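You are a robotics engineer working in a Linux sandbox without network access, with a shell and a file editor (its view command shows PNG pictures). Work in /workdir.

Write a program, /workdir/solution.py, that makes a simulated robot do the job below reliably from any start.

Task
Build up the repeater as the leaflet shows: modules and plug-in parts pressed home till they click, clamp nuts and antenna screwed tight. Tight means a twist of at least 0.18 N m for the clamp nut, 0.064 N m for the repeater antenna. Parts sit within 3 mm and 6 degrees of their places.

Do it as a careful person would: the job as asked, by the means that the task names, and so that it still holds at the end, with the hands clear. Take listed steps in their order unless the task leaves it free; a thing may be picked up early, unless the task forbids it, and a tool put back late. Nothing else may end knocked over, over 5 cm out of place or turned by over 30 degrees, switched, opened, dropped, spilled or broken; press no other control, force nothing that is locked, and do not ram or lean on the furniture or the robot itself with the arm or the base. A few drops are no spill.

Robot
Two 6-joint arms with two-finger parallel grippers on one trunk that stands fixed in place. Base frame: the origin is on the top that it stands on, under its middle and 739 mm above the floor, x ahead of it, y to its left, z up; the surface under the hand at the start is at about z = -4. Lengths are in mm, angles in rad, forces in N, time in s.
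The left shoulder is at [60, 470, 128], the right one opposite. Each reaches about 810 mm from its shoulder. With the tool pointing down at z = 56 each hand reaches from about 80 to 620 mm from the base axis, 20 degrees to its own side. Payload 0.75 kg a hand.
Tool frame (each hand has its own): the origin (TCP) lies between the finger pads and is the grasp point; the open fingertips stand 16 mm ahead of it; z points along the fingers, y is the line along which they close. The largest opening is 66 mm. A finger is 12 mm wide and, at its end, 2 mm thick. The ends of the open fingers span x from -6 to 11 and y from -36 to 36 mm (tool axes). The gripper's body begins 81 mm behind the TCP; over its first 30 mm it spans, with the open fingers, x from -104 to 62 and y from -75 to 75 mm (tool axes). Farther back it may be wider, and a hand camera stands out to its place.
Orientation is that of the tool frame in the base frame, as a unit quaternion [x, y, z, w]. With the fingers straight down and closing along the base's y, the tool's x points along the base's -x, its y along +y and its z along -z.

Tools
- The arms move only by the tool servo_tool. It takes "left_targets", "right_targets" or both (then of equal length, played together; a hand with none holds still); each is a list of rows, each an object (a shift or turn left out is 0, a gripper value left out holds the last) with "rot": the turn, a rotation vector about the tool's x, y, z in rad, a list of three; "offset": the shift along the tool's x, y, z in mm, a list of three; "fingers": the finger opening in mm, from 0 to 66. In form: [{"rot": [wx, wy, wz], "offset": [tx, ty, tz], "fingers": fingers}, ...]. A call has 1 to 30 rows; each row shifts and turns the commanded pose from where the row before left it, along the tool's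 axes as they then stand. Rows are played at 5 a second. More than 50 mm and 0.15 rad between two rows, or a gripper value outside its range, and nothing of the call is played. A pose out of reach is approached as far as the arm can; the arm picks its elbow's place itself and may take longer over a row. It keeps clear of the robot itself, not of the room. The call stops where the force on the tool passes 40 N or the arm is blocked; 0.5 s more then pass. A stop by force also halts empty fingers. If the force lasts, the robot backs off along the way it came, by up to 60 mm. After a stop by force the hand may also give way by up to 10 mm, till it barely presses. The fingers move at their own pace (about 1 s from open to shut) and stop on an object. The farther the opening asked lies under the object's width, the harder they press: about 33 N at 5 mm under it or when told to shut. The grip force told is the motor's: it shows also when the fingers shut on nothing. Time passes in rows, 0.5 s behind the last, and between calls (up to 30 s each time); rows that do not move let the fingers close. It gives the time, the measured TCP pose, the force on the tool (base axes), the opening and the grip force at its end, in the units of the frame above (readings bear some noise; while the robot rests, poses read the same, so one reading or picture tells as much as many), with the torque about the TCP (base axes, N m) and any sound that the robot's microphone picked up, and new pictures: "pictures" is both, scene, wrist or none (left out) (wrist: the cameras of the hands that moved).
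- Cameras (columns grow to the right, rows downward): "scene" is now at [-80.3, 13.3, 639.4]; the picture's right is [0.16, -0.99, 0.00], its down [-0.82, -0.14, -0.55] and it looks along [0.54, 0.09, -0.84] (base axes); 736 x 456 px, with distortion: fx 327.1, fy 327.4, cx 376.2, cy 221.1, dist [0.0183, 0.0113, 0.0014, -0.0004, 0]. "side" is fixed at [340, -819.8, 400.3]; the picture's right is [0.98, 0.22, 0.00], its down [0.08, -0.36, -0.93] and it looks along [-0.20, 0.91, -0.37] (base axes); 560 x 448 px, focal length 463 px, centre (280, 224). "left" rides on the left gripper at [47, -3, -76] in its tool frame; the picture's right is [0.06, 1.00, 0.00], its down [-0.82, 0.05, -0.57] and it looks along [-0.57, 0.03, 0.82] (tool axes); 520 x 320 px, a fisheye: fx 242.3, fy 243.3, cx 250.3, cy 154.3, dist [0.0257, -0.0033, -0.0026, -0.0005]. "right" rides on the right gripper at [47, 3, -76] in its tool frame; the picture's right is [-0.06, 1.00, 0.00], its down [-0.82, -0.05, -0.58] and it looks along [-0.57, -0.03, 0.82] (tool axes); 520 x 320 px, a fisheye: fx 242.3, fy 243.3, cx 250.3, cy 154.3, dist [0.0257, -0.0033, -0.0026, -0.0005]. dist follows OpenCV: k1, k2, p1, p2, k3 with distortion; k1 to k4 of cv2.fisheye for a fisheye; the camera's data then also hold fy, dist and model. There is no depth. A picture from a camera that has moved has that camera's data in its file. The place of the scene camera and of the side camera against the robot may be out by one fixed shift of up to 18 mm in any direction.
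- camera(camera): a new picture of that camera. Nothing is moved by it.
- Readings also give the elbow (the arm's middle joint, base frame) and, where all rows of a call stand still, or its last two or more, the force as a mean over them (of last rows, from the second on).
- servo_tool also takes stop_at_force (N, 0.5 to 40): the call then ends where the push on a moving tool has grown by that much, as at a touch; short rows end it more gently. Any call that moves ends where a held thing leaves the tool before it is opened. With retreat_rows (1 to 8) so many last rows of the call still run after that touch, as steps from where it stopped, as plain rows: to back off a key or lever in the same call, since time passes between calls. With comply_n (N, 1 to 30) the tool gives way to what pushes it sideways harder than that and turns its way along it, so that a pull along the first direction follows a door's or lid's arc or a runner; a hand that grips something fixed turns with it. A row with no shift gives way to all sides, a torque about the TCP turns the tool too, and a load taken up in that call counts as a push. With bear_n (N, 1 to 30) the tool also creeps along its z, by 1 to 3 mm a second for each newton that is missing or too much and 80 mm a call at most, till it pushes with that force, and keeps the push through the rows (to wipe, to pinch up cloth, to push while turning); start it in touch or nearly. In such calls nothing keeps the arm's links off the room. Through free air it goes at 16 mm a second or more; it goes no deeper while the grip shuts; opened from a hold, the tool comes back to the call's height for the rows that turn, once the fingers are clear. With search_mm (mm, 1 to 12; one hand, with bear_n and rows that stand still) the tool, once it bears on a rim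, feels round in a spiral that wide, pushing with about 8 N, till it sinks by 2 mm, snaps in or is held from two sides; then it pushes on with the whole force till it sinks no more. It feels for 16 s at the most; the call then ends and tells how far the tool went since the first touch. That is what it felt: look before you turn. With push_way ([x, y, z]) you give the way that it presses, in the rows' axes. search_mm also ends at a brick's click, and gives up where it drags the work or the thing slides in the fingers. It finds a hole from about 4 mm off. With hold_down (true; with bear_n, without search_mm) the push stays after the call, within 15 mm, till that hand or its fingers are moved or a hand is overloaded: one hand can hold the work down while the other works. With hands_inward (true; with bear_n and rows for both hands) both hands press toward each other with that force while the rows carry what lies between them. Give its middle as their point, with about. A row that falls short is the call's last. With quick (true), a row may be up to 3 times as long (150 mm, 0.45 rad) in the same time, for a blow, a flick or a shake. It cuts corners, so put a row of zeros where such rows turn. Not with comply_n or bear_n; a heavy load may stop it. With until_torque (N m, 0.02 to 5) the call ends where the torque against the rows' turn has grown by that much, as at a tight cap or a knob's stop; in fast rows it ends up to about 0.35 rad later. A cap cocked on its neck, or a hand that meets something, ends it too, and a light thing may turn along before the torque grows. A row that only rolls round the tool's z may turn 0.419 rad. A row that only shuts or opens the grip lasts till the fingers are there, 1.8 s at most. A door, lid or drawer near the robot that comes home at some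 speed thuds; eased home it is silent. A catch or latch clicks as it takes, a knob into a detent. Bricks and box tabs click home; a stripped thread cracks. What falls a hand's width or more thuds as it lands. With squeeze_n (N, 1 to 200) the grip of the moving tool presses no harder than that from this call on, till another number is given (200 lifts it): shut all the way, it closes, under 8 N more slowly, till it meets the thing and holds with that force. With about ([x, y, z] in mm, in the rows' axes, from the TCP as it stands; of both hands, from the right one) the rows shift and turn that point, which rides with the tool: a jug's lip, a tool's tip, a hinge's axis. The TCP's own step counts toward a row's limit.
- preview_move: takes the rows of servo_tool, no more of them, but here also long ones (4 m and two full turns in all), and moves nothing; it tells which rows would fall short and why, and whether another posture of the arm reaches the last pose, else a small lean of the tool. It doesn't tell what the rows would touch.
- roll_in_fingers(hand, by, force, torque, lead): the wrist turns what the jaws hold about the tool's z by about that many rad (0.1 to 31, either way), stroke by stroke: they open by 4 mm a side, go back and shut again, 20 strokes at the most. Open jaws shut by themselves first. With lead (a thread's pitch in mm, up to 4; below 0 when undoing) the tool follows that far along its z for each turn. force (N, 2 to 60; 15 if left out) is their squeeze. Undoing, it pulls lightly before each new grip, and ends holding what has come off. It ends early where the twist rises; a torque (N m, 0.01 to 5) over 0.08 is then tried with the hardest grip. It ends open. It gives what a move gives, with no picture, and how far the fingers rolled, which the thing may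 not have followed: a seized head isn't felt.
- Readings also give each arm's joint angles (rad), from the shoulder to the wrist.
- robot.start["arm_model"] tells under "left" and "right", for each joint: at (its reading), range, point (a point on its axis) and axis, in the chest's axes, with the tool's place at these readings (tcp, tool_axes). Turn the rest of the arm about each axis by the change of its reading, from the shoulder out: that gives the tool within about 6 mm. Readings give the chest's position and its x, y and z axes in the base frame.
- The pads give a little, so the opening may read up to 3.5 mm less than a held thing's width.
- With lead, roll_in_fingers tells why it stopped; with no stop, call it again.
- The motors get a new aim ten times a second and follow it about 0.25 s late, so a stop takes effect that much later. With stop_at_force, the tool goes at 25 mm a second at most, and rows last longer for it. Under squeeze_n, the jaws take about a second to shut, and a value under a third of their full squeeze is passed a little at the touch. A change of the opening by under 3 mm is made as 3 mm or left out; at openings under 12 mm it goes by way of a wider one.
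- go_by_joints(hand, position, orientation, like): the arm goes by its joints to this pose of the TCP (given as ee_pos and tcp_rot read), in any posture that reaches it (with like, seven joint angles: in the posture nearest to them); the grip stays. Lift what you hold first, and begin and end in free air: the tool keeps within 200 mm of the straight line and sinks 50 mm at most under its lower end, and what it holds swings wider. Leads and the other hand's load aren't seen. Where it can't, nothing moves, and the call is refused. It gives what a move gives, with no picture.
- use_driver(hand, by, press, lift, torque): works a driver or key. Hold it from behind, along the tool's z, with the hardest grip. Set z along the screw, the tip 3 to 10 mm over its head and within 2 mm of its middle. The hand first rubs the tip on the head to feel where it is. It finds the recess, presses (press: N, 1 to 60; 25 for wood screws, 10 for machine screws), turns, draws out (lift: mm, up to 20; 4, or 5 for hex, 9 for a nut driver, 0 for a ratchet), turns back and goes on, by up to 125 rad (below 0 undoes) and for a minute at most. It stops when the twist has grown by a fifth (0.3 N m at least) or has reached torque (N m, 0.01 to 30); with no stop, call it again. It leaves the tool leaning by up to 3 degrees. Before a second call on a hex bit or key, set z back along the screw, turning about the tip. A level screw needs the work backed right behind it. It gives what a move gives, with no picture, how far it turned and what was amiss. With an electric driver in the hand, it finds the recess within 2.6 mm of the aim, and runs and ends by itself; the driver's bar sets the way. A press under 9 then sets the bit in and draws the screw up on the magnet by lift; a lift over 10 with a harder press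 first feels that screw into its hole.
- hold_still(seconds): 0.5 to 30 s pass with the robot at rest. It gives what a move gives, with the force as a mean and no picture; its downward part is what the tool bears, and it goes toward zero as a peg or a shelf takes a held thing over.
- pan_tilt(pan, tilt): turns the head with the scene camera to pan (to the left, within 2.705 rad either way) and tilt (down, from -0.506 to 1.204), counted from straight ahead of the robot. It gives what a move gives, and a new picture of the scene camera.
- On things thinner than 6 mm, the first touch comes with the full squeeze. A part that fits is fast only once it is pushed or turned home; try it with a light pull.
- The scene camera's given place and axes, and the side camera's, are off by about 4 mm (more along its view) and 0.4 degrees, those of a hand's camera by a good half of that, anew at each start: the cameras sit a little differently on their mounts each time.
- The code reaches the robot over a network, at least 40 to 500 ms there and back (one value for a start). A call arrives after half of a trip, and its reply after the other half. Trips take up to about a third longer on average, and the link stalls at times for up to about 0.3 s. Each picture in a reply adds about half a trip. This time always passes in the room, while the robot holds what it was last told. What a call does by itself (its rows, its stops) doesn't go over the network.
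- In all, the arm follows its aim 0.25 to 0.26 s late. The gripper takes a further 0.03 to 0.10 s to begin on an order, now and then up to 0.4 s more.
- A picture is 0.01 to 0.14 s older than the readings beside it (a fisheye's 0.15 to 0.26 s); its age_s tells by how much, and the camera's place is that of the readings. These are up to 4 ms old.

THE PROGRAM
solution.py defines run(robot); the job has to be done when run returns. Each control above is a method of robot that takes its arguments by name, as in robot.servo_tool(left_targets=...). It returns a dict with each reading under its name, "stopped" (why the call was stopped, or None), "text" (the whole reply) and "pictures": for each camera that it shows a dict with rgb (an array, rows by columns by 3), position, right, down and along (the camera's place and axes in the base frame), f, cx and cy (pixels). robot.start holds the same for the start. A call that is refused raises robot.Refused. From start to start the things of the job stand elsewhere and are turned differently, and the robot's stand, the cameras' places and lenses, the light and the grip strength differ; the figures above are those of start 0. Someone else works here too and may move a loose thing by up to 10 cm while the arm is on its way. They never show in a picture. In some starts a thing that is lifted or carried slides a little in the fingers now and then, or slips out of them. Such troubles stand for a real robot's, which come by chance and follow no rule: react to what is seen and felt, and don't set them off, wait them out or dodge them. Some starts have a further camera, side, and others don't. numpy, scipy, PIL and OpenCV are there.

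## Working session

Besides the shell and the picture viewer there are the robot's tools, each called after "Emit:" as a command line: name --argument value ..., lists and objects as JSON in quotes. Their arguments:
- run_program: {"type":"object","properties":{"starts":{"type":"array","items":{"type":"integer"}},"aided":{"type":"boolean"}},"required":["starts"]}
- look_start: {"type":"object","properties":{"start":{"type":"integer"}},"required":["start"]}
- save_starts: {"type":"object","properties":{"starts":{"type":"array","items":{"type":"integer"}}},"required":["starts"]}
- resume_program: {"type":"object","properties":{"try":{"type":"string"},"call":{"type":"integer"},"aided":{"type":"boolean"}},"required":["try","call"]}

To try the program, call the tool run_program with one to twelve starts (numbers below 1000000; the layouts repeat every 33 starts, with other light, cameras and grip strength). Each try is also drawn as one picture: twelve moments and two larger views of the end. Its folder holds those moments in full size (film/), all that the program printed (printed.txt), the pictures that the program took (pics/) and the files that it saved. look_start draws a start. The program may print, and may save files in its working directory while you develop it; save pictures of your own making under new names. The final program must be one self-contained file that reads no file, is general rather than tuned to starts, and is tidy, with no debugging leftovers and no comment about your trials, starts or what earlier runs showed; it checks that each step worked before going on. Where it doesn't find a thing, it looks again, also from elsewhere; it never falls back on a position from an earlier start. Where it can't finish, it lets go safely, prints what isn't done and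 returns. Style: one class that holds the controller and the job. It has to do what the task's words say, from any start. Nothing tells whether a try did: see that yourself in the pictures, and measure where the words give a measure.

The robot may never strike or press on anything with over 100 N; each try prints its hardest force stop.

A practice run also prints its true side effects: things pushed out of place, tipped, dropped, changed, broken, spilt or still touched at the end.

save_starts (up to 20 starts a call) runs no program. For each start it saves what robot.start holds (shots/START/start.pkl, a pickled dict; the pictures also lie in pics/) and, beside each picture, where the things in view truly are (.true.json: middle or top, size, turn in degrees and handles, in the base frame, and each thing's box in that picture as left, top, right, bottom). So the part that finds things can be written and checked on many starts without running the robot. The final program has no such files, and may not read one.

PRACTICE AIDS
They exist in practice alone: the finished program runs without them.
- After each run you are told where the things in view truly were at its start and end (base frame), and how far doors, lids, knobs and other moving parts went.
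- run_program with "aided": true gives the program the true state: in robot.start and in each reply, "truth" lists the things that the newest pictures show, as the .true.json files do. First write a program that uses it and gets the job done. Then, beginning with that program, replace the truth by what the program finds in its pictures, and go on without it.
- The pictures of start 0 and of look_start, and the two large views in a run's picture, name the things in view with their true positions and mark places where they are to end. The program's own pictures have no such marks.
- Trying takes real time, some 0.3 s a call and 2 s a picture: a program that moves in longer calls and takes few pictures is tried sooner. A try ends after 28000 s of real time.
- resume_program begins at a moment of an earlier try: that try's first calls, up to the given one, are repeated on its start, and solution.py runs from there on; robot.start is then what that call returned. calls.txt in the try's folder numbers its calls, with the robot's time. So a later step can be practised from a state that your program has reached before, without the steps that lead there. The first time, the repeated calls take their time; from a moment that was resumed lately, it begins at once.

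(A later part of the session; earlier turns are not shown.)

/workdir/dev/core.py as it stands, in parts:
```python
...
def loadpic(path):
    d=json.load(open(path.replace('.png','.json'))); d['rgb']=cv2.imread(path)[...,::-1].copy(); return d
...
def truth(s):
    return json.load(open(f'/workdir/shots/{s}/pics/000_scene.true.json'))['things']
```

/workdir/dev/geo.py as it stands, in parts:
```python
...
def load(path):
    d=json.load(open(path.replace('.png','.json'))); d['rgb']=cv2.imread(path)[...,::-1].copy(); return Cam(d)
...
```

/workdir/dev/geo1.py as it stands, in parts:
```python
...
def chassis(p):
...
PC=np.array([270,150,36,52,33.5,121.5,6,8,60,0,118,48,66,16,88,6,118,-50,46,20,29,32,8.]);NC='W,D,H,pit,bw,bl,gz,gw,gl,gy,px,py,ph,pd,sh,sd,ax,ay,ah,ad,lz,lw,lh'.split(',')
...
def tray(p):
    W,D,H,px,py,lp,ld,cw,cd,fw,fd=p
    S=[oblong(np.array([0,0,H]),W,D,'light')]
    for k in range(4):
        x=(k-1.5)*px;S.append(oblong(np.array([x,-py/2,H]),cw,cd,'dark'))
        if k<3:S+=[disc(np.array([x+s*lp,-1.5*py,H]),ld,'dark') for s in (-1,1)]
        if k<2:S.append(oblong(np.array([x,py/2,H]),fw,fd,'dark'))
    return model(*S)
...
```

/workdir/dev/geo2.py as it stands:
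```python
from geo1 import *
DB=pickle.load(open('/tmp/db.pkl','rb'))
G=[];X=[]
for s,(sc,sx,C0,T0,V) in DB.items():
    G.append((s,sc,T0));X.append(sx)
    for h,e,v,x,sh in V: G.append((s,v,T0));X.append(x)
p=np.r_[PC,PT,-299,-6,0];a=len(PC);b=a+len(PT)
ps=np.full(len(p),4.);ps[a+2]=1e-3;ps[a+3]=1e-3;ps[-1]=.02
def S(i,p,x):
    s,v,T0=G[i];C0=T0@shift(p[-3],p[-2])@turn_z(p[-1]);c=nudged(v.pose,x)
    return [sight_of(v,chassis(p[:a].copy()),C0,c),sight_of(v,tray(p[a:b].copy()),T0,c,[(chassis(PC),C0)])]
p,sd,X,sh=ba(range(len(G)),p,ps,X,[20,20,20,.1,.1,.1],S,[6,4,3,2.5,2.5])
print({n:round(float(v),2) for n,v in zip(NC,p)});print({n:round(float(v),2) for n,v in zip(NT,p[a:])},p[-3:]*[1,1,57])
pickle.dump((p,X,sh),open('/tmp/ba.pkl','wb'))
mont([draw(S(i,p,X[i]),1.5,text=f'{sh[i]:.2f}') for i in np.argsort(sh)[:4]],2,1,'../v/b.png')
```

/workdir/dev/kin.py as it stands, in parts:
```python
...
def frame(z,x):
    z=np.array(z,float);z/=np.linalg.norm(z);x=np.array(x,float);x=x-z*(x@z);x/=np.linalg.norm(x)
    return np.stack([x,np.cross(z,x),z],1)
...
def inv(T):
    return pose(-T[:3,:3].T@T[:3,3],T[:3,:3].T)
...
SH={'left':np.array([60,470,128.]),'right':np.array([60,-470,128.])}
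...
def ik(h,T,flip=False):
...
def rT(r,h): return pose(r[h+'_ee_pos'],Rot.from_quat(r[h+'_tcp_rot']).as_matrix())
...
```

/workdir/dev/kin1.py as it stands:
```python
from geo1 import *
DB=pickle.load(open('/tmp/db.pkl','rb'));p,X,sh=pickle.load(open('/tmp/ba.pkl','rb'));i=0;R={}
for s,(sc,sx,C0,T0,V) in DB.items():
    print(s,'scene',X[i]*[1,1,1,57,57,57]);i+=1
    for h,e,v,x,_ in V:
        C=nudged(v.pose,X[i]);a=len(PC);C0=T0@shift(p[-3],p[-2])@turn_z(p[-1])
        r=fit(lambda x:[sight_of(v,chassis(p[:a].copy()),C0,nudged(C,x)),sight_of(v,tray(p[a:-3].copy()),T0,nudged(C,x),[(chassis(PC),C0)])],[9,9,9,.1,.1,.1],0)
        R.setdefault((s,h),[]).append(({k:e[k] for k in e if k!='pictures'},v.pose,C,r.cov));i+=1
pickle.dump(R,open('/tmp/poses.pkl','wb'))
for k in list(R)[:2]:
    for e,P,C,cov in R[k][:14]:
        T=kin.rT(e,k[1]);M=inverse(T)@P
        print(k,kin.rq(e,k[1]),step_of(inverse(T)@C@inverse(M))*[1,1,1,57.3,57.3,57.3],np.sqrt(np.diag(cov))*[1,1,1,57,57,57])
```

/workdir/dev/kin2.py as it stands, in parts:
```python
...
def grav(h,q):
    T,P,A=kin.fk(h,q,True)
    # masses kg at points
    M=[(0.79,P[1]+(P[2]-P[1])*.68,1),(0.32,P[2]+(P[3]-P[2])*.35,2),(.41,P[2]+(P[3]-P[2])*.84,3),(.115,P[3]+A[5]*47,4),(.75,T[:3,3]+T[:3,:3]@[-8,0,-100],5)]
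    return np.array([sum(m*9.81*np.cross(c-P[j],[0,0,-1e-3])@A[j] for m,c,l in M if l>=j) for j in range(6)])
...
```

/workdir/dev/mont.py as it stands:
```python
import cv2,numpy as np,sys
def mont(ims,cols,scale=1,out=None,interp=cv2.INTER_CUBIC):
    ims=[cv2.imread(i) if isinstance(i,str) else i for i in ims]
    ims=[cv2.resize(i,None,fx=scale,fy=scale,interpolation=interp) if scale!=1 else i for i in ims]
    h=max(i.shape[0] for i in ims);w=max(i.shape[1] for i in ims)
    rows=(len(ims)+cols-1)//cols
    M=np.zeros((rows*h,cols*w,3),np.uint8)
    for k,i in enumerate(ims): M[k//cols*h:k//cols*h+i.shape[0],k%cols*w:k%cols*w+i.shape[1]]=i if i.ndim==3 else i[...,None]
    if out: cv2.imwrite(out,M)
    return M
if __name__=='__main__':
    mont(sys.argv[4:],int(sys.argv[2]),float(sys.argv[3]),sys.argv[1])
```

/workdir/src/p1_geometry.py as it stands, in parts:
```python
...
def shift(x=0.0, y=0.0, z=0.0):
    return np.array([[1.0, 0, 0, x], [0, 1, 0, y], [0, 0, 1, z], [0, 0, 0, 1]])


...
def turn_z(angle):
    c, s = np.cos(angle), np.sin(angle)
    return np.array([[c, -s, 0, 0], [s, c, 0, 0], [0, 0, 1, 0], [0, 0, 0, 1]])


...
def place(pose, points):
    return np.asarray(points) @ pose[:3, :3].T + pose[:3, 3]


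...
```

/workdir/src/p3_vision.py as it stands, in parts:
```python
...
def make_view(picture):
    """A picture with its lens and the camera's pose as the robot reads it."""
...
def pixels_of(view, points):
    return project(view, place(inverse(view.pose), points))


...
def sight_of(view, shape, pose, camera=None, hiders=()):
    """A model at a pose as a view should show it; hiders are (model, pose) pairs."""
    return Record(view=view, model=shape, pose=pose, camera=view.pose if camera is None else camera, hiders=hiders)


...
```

View /workdir/v/a.png

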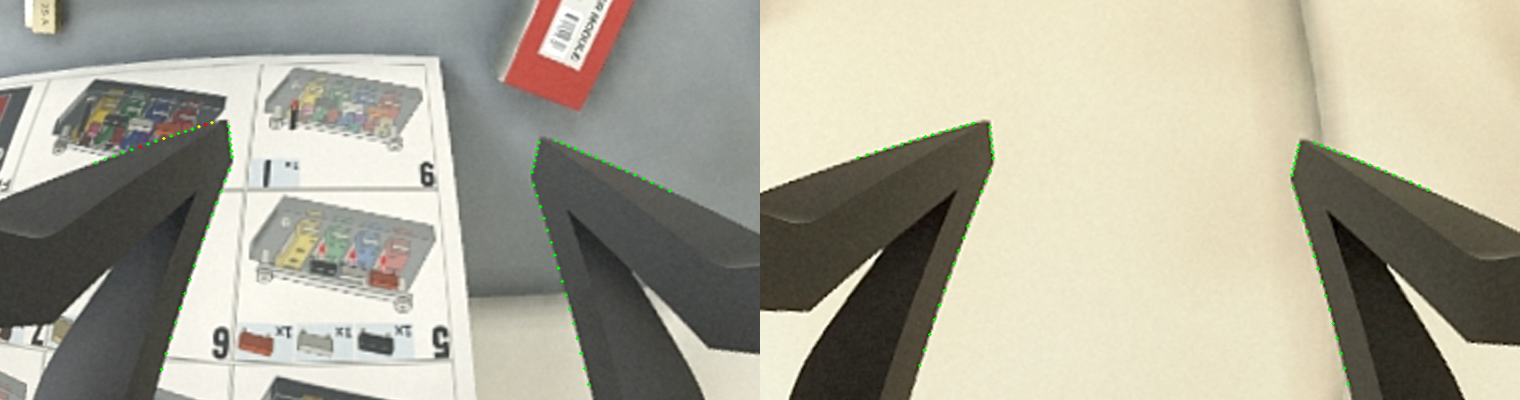

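View /workdir/v/b.png

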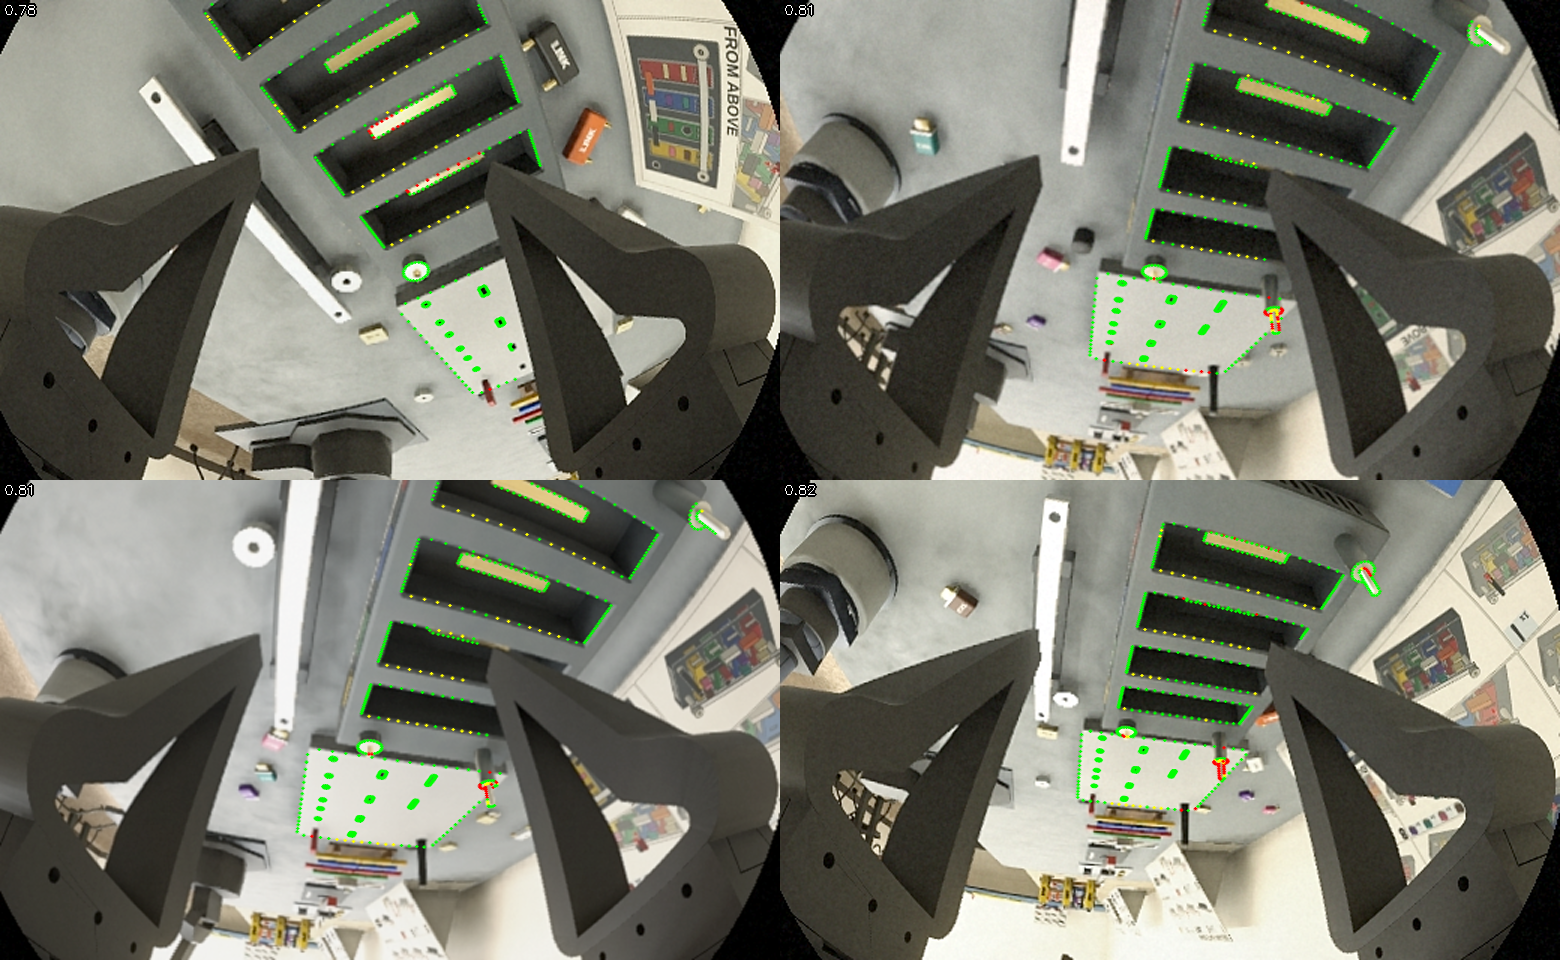

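```bash
cd /workdir && P=runs/005_start9/pics; python dev/mont.py v/a.png 3 1 $(ls $P/*_left.png | tail -n +2) ;  python dev/mont.py v/b.png 3 1 $(ls $P/*_right.png | tail -n +2)
```

```text
(no output)
```

View /workdir/v/a.png

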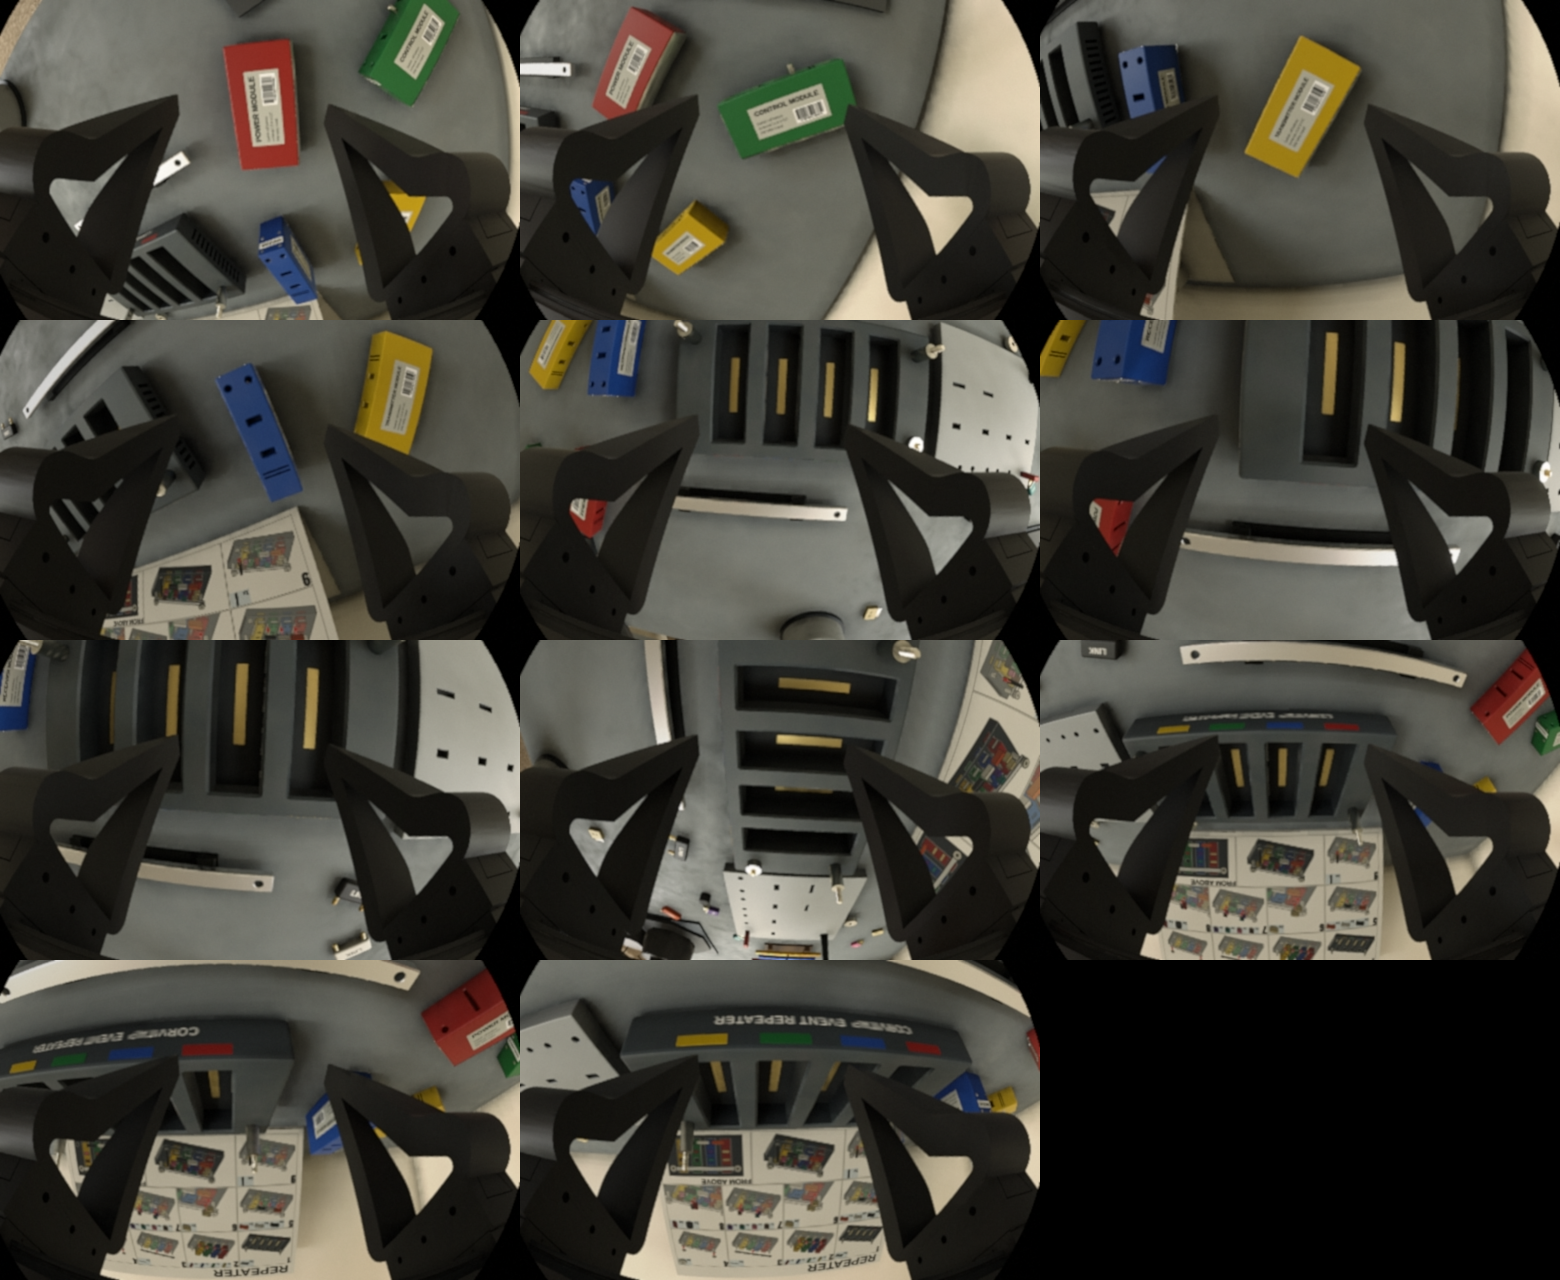

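View /workdir/v/b.png

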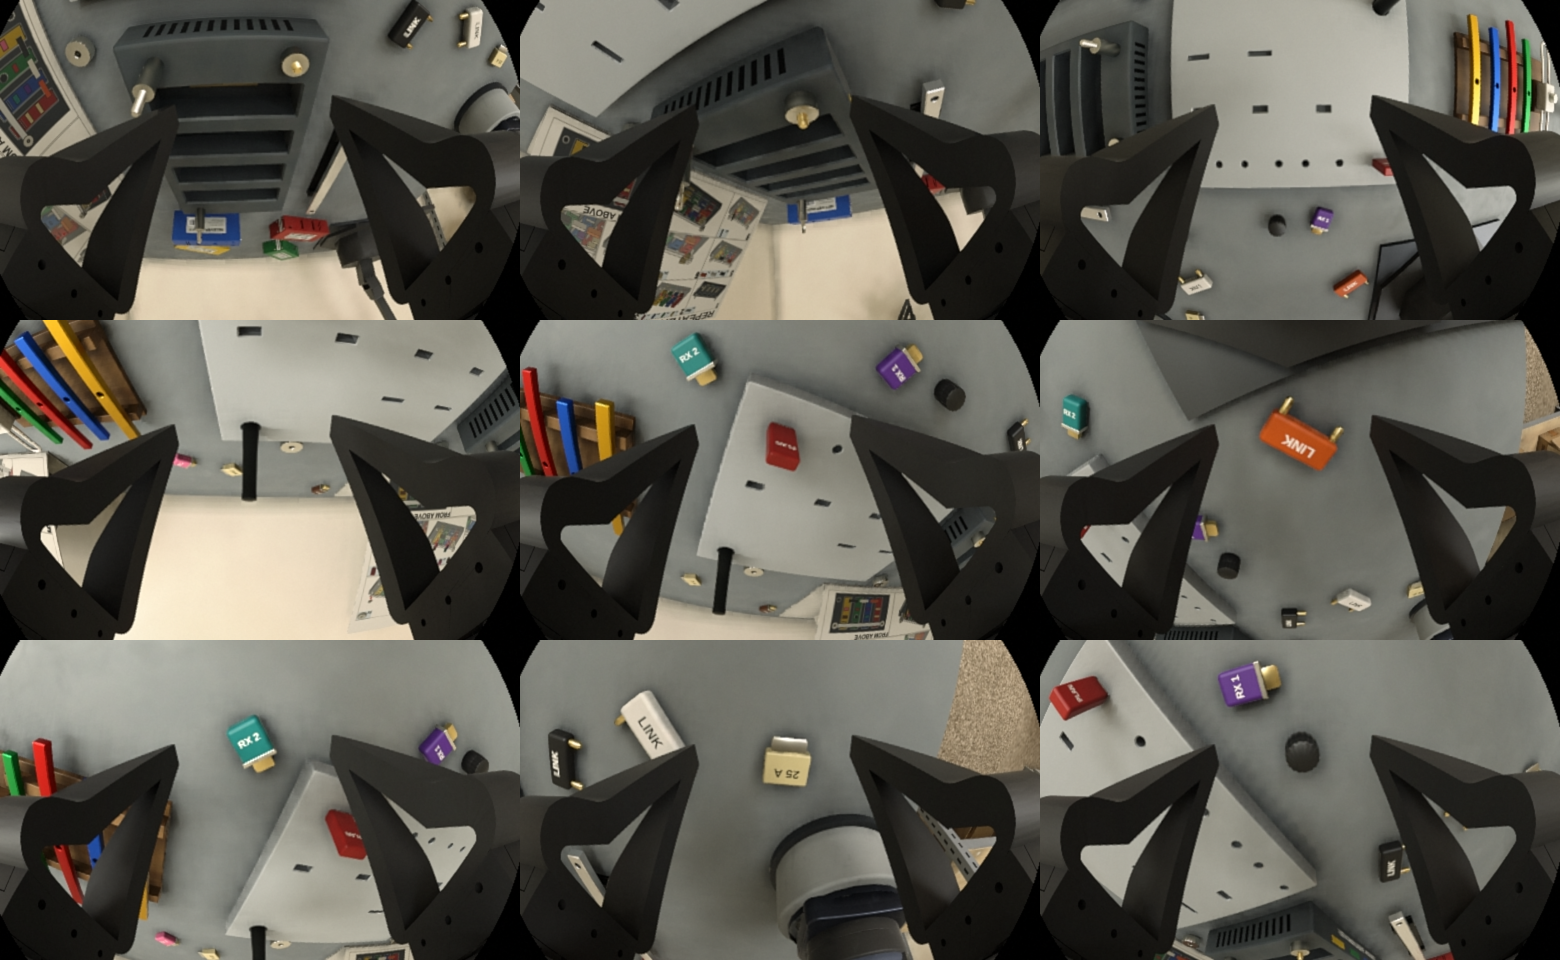

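```bash
cd /workdir/dev && cat > lag.py <<'EOF'
from core import *
import kin
from kin2 import grav
for s in (8,12,19):
    L=pickle.load(open(f'../runs/006_start{s}/log.pkl','rb'))
    for h in kin.SH:
        A=[];prev=None
        for e in L:
            if e['tag']=='cal' and h in e['pictures']:
                c=kin.ik(h,e['cmd'][h]);q=kin.ik(h,kin.rT(e,h))
                if prev is not None: A.append((q-c,c-prev,grav(h,q)))
                prev=c
        A=np.array(A);out=[]
        for j in range(6):
            k=abs(A[:,1,j])>.03
            X=np.c_[np.ones(k.sum()),-np.sign(A[k,1,j])]
            if j==1:X=np.c_[A[k,2,j]/6,X[:,1]]
            b=np.linalg.lstsq(X,A[k,0,j]*1e3,rcond=None)[0];out.append('%5.1f %4.1f (%.1f)'%(*b,(X@b-A[k,0,j]*1e3).std()))
        print(s,h[0],' | '.join(out),A[:,2].mean(0))
print(L[5]['text'])
for s in range(33):
    k=[t for t in truth(s) if t['name']=='plan key']
    if not k: print(s,'nokey');continue
    k=k[0];K=shift(*(np.array(k['centre'])-[0,0,31]))@turn_z(k['yaw']*DEG)@shift(-90-299,79.5-10)
    print(s,K[:3,3].round(),k['yaw'],[[int(np.linalg.norm((place(K,p)-kin.SH[h])[:2])) for h in kin.SH] for p in ([115,47,0],[117,-49,0],[0,47,0],[26,15,0])])
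EOF
python lag.py
```

```text
8 l  -0.6  1.7 (1.4) |  12.7 12.3 (3.2) |  10.4  7.7 (4.2) |  -0.7  4.5 (2.0) |  -0.8  3.3 (3.7) |  -1.2  2.6 (2.9) [ 0.    6.53  3.85 -0.02 -0.   -0.  ]
8 r  -1.7  2.3 (2.4) |  16.1 11.3 (2.3) |   5.8  6.0 (3.8) |   1.5  2.7 (3.1) |  -0.8  2.3 (3.0) |  -1.8  2.2 (4.4) [ 0.    6.63  3.85  0.07 -0.01  0.  ]
12 l   2.1  2.1 (1.9) |  13.1 14.6 (4.3) |  11.2  7.5 (7.5) |  -1.5  3.1 (2.7) |  -1.5  4.9 (5.0) |   1.9  2.5 (3.6) [ 0.    7.34  3.91  0.04  0.09 -0.  ]
12 r   1.5  2.8 (2.2) |  14.9 10.3 (3.9) |   2.9  4.0 (6.6) |  -0.2  2.8 (3.7) |   3.7  2.2 (3.3) |  -0.8  4.2 (3.5) [ 0.    5.84  3.79  0.08 -0.02  0.  ]
19 l   1.6  1.7 (2.2) |  13.3 12.1 (4.1) |   6.7  6.5 (4.5) |  -0.6  4.8 (3.4) |   2.4  2.9 (3.0) |   2.6  2.8 (3.1) [ 0.    6.25  3.77 -0.01 -0.08 -0.  ]
19 r  -2.0  2.7 (1.6) |   9.9 11.5 (3.9) |  12.3  6.4 (6.7) |   2.2  4.8 (3.3) |   0.3  3.1 (3.9) |  -1.8  2.2 (3.3) [ 0.    6.22  3.83  0.03 -0.02 -0.  ]
time_s: 21.3
left_ee_pos: [252.3, 171.8, 172.1]
left_tcp_rot: [0.516, 0.855, 0.022, 0.037]
left_contact_force: [4.7, -8.0, 1.8]
left_wrist_torque: [0.27, 0.08, 0.04]
left_grip_width: 65.9
left_grasp_force: 0.1
left_joint angles: [1.04, -0.026, 0.0, 1.794, -0.079, 1.332, -0.03]
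left_elbow: [86.0, 426.0, 430.0]
right_ee_pos: [301.8, -449.2, 296.2]
right_tcp_rot: [-0.002, 1.0, -0.001, -0.009]
right_contact_force: [7.6, 0.6, 5.7]
right_wrist_torque: [-0.05, 0.19, -0.04]
right_grip_width: 65.9
right_grasp_force: 0.1
right_joint angles: [0.087, -0.349, 0.0, 1.7, -0.002, 1.808, 0.082]
right_elbow: [12.9, -474.1, 430.1]
left joints allow a turn about the tool's z of: [2.967, -2.967]
chest position: [-0.1, -0.1, 128.1]
chest axes: [[1.0, 0.0, 0.0], [0.0, 1.0, 0.0], [0.0, 0.0, 1.0]]
head pan, tilt: [0.18, 1.019]
0 [285. 139.  -4.] -89.0 [[522, 565], [482, 522], [427, 667], [429, 630]]
1 [319. 202.  -9.] -85.0 [[493, 644], [447, 593], [404, 741], [402, 703]]
2 [285.  51.  -3.] -89.0 [[599, 490], [565, 440], [498, 588], [505, 550]]
3 [377.  49.  -9.] -87.0 [[649, 549], [605, 484], [554, 636], [556, 595]]
4 [373.  70.  -9.] -86.0 [[630, 564], [587, 500], [535, 651], [538, 611]]
5 [350.  43.  -5.] -87.0 [[639, 527], [599, 464], [541, 615], [546, 576]]
6 [321.  44.  -1.] -93.0 [[621, 498], [578, 449], [527, 596], [529, 559]]
7 [356.  65.  -6.] -87.0 [[624, 548], [582, 486], [528, 637], [531, 598]]
8 [337. 122.  -5.] -86.0 [[566, 584], [524, 527], [473, 677], [474, 638]]
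9 [371.  39.  -7.] -93.0 [[651, 526], [602, 470], [562, 619], [561, 581]]
10 [376.  50.  -6.] -90.0 [[646, 543], [599, 483], [554, 633], [555, 594]]
11 [362.  35.  -4.] -86.0 [[652, 531], [613, 465], [555, 616], [559, 576]]
12 [329.  27.  -4.] -83.0 [[642, 508], [612, 441], [539, 593], [548, 552]]
13 [374.  41.  -7.] -88.0 [[653, 539], [609, 475], [559, 627], [561, 587]]
14 [335.  93.  -6.] -84.0 [[590, 563], [552, 502], [492, 653], [496, 613]]
15 [349.  40.  -1.] -91.0 [[640, 516], [596, 460], [546, 609], [548, 571]]
16 [295.  41.  -3.] -86.0 [[613, 493], [582, 436], [510, 586], [519, 547]]
17 [335.  71.  -6.] -92.0 [[605, 530], [559, 480], [513, 628], [514, 590]]
18 [342.  88.  -7.] -90.0 [[595, 551], [550, 498], [503, 647], [504, 609]]
19 [325. 161.  -9.] -91.0 [[526, 601], [476, 557], [440, 703], [436, 666]]
20 [371.  74.  -4.] -84.0 [[626, 570], [585, 504], [530, 655], [533, 615]]
21 [349.   4.  -2.] -86.0 [[672, 499], [636, 432], [571, 583], [578, 543]]
22 [375.   7.  -5.] -91.0 [[681, 509], [636, 447], [588, 598], [590, 558]]
23 [348.  85.  -7.] -93.0 [[600, 547], [550, 498], [512, 645], [510, 608]]
24 [371. 192.  -3.] -94.0 [[528, 647], [466, 605], [455, 750], [445, 713]]
25 [378.  66.  -1.] -96.0 [[631, 545], [576, 496], [548, 643], [543, 605]]
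26 [341. 141.  -3.] -93.0 [[550, 589], [497, 545], [466, 691], [461, 654]]
27 [339.  12.  -1.] -88.0 [[659, 494], [622, 432], [560, 583], [566, 543]]
28 [335.  83.  -6.] -89.0 [[596, 545], [553, 491], [502, 640], [504, 601]]
29 [322. 113.   0.] -90.0 [[563, 560], [519, 512], [471, 659], [472, 621]]
30 [363.  86.  -9.] -93.0 [[607, 557], [556, 506], [521, 654], [518, 616]]
31 [296. 158.  -9.] -83.0 [[514, 597], [478, 544], [416, 693], [421, 654]]
32 [372.  40.  -2.] -85.0 [[654, 543], [615, 475], [557, 626], [561, 586]]
```

```bash
cd /workdir && cat > src/p1_geometry.py <<'EOF'

# ---------------------------------------------------------------- geometry

DEG = np.pi / 180
EX, EY, EZ = np.eye(3)


def unit(v):
    return v / (np.linalg.norm(v, axis=-1, keepdims=True) + 1e-12)


def dot(a, b):
    return (a * b).sum(-1)


def norm(v):
    return np.linalg.norm(v, axis=-1)


def wrap(angle, period=2 * np.pi):
    return (angle + period / 2) % period - period / 2


def shift(x=0.0, y=0.0, z=0.0):
    """A pose, or an array of them, that is shifted and not turned."""
    pose = np.zeros(np.broadcast(x, y, z).shape + (4, 4)) + np.eye(4)
    pose[..., 0, 3], pose[..., 1, 3], pose[..., 2, 3] = x, y, z
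    return pose


def turn(axis, angle):
    """A pose, or an array of them, that is turned about the axis "x", "y" or "z"."""
    i, j = {"x": (1, 2), "y": (2, 0), "z": (0, 1)}[axis]
    pose = np.zeros(np.shape(angle) + (4, 4)) + np.eye(4)
    pose[..., i, i] = pose[..., j, j] = np.cos(angle)
    pose[..., j, i], pose[..., i, j] = np.sin(angle), -np.sin(angle)
    return pose


def pose_of(position, axes):
    pose = np.eye(4)
    pose[:3, :3], pose[:3, 3] = axes, position
    return pose


def inverse(pose):
    return np.linalg.inv(pose)


def motion(step):
    """The pose for a shift and a rotation vector, six numbers in all."""
    return pose_of(step[:3], cv2.Rodrigues(np.array(step[3:6], float))[0])


def step_of(pose):
    """The inverse of motion()."""
    return np.r_[pose[:3, 3], Rotation.from_matrix(pose[:3, :3]).as_rotvec()]


def nudged(pose, step):
    """The pose shifted and turned about its own origin, in the outer axes."""
    return pose_of(pose[:3, 3] + step[:3], motion(step)[:3, :3] @ pose[:3, :3])


def difference(pose, origin):
    """The step for which nudged(origin, step) is the pose."""
    return step_of(pose_of(pose[:3, 3] - origin[:3, 3], pose[:3, :3] @ origin[:3, :3].T))


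def between(start, end, stride, swing=0.1):
    """Poses on the straight way from one pose to another, without the first."""
    step = difference(end, start)
    count = int(max(norm(step[:3]) / stride, norm(step[3:]) / swing)) + 1
    return np.array([nudged(start, step * (k + 1) / count) for k in range(count)])


def place(pose, points):
    """Points of a frame, or of each of an array of frames, in the outer frame."""
    offset = pose[..., :3, 3] if np.ndim(points) == 1 else pose[..., None, :3, 3]
    return np.asarray(points) @ np.swapaxes(pose[..., :3, :3], -1, -2) + offset


def heading(vector):
    return np.arctan2(vector[..., 1], vector[..., 0])
EOF
cd dev && cat > ortho.py <<'EOF'
from geo1 import *
p,_,_=pickle.load(open('ba.pkl','rb'));a=len(PC);CH=chassis(p[:a].copy());TR=tray(p[a:-3].copy())
O=[];S={}
for s in range(40):
    k=[t for t in truth(s) if t['name']=='plan key'][0]
    T0=shift(*(np.array(k['centre'])-[0,0,31]))@turn('z',k['yaw']*DEG)@shift(-90,79.5);C0=T0@shift(-299.1,-10.1)
    v=make_view(loadpic(f'../shots/{s}/pics/000_scene.png'))
    r=fit(lambda x:[sight_of(v,TR,T0,nudged(v.pose,x)),sight_of(v,CH,C0@shift(x[6],x[7])@turn('z',x[8]),nudged(v.pose,x))],[7,7,7,.008,.008,.008,4,4,.01])
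    print(s,r.x*[1,1,1,57,57,57,1,1,57],r.shares)
    v.pose=nudged(v.pose,r.x);S[s]=(v.pose,C0)
    X,Y=np.meshgrid(np.arange(-700,800,1.5),np.arange(500,-400,-1.5))
    O.append(cv2.remap(v.rgb,pixels_of(v,place(C0,np.stack([X,Y,0*X],-1).reshape(-1,3))).reshape(X.shape+(2,)).astype(np.float32),None,1))
pickle.dump(S,open('scenecams.pkl','wb'))
O=np.array(O)[...,::-1]
cv2.imwrite('../v/a.png',np.vstack([O.mean(0),np.median(O,0)]).astype(np.uint8))
mont([o.astype(np.uint8) for o in O[:12]],3,.55,'../v/b.png',cv2.INTER_AREA)
EOF
sed -i "s/turn_z(/turn('z',/g" geo1.py geo2.py kin1.py; python ortho.py
```

```text
0 [ 2.85 -5.45  1.14 -0.11 -0.06 -0.    0.58 -0.39 -0.02] [0.93 0.92]
1 [-9.74 -0.23  7.23 -0.27  0.05 -0.12  0.35 -0.56 -0.04] [0.98 0.95]
2 [ 2.28 -4.6   1.43 -0.43 -0.14  0.03  0.48 -0.35 -0.03] [0.98 0.93]
3 [-4.78  2.56  1.32 -0.03  0.15 -0.14  0.69 -0.44 -0.01] [0.94 0.92]
4 [-2.22 -1.25  6.59 -0.34 -0.1   0.05  0.47 -0.52 -0.08] [0.94 0.93]
5 [ 1.2  -4.48  0.87 -0.27 -0.17 -0.01  0.16 -0.55 -0.07] [0.96 0.94]
6 [-1.35 -0.87  1.04 -0.37  0.01 -0.05  0.38 -0.4  -0.06] [0.94 0.93]
7 [-5.01 -1.49  5.6  -0.34 -0.14  0.2   0.48  0.04 -0.12] [0.96 0.95]
8 [ 1.6   3.09  6.33 -0.35 -0.17  0.2   0.36 -0.17 -0.05] [0.96 0.93]
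9 [ 1.82  7.87  1.93 -0.04 -0.32 -0.2  10.25  4.06 -0.13] [0.97 0.88]
10 [-2.14 -3.65  1.66 -0.23 -0.14 -0.35  0.27 -0.73 -0.02] [0.97 0.94]
11 [ 3.85  7.55  3.38  0.02 -0.24 -0.03  0.65 -1.39  0.07] [0.97 0.95]
12 [-0.26  1.93  4.83 -0.36 -0.16  0.23  0.33 -0.21 -0.07] [0.97 0.94]
13 [-2.81 -2.72  1.97 -0.3   0.02  0.07  0.28 -0.22 -0.12] [0.98 0.92]
14 [ 4.32  0.97  5.37 -0.04 -0.09 -0.25  0.76 -1.87  0.14] [0.93 0.93]
15 [-6.53 -1.73  1.59 -0.26  0.4   0.42  1.02  0.2  -0.18] [0.95 0.91]
16 [-3.75  3.15  4.32 -0.23 -0.04 -0.06  0.38 -0.6  -0.  ] [0.97 0.95]
17 [-7.26  5.86  9.03 -0.23  0.08  0.29  1.   -0.42 -0.06] [0.9  0.94]
18 [ 6.2   4.99  2.35  0.05 -0.48 -0.33  0.24 -1.1   0.05] [0.97 0.93]
19 [ 1.39  5.55  5.78  0.2  -0.22 -0.    0.72 -1.07  0.06] [0.98 0.93]
20 [ 0.68  2.73  1.28  0.16  0.01 -0.28  0.72 -1.57  0.03] [0.96 0.92]
21 [-1.03  2.27  5.46 -0.15 -0.2   0.14  0.54 -0.43 -0.1 ] [0.97 0.91]
22 [ 0.44 -2.89  1.82 -0.14 -0.07 -0.35  0.79 -0.79 -0.06] [0.96 0.72]
23 [-2.83 -0.6   7.69 -0.16 -0.15 -0.13  0.63 -0.49 -0.05] [0.93 0.92]
24 [-8.45 -2.56  1.44 -0.45  0.2   0.1   0.58 -0.04 -0.1 ] [0.97 0.91]
25 [-3.47  4.44  1.4   0.    0.05 -0.17  0.51 -0.88  0.02] [0.97 0.94]
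26 [-0.95  1.97  6.23 -0.47 -0.18 -0.29  0.65 -0.45 -0.01] [0.97 0.84]
27 [ 3.52 -1.44  4.03 -0.24 -0.01 -0.14  0.73 -0.94  0.04] [0.96 0.92]
28 [ 1.67 -0.72  6.21 -0.71 -0.15  0.28  0.83 -0.01 -0.1 ] [0.97 0.93]
29 [-3.75 -0.56  7.15 -0.57 -0.14 -0.33  0.59 -0.45 -0.06] [0.98 0.88]
30 [-4.17 -6.1   4.7  -0.66  0.05 -0.1   0.56 -0.22 -0.09] [0.92 0.95]
31 [-2.56 11.7   8.47 -0.02 -0.39  0.2   0.4  -0.43 -0.05] [0.96 0.92]
32 [-5.47  1.28  5.69 -0.12 -0.26  0.15  0.01 -0.13 -0.12] [0.91 0.93]
33 [ 4.5   2.84  7.21 -0.34 -0.29  0.08  0.55 -0.42 -0.1 ] [0.94 0.92]
34 [-1.22 -2.42  8.74 -0.45 -0.19 -0.14  0.56 -0.66  0.03] [0.98 0.94]
35 [ 6.67 -0.35  4.62 -0.18 -0.49 -0.04  0.27 -0.67 -0.  ] [0.98 0.92]
36 [-6.61  1.28  5.26 -0.17  0.11 -0.12  0.49 -0.78  0.02] [0.85 0.95]
37 [-0.68  5.69  4.31  0.22 -0.37 -0.49  0.21 -1.37  0.06] [0.96 0.93]
38 [-0.68 -2.1   3.65 -0.42 -0.2   0.13  0.27 -0.33 -0.08] [0.96 0.92]
39 [ 6.74 -0.06  3.7  -0.46 -0.29  0.22  0.41 -0.57 -0.03] [0.95 0.91]
```

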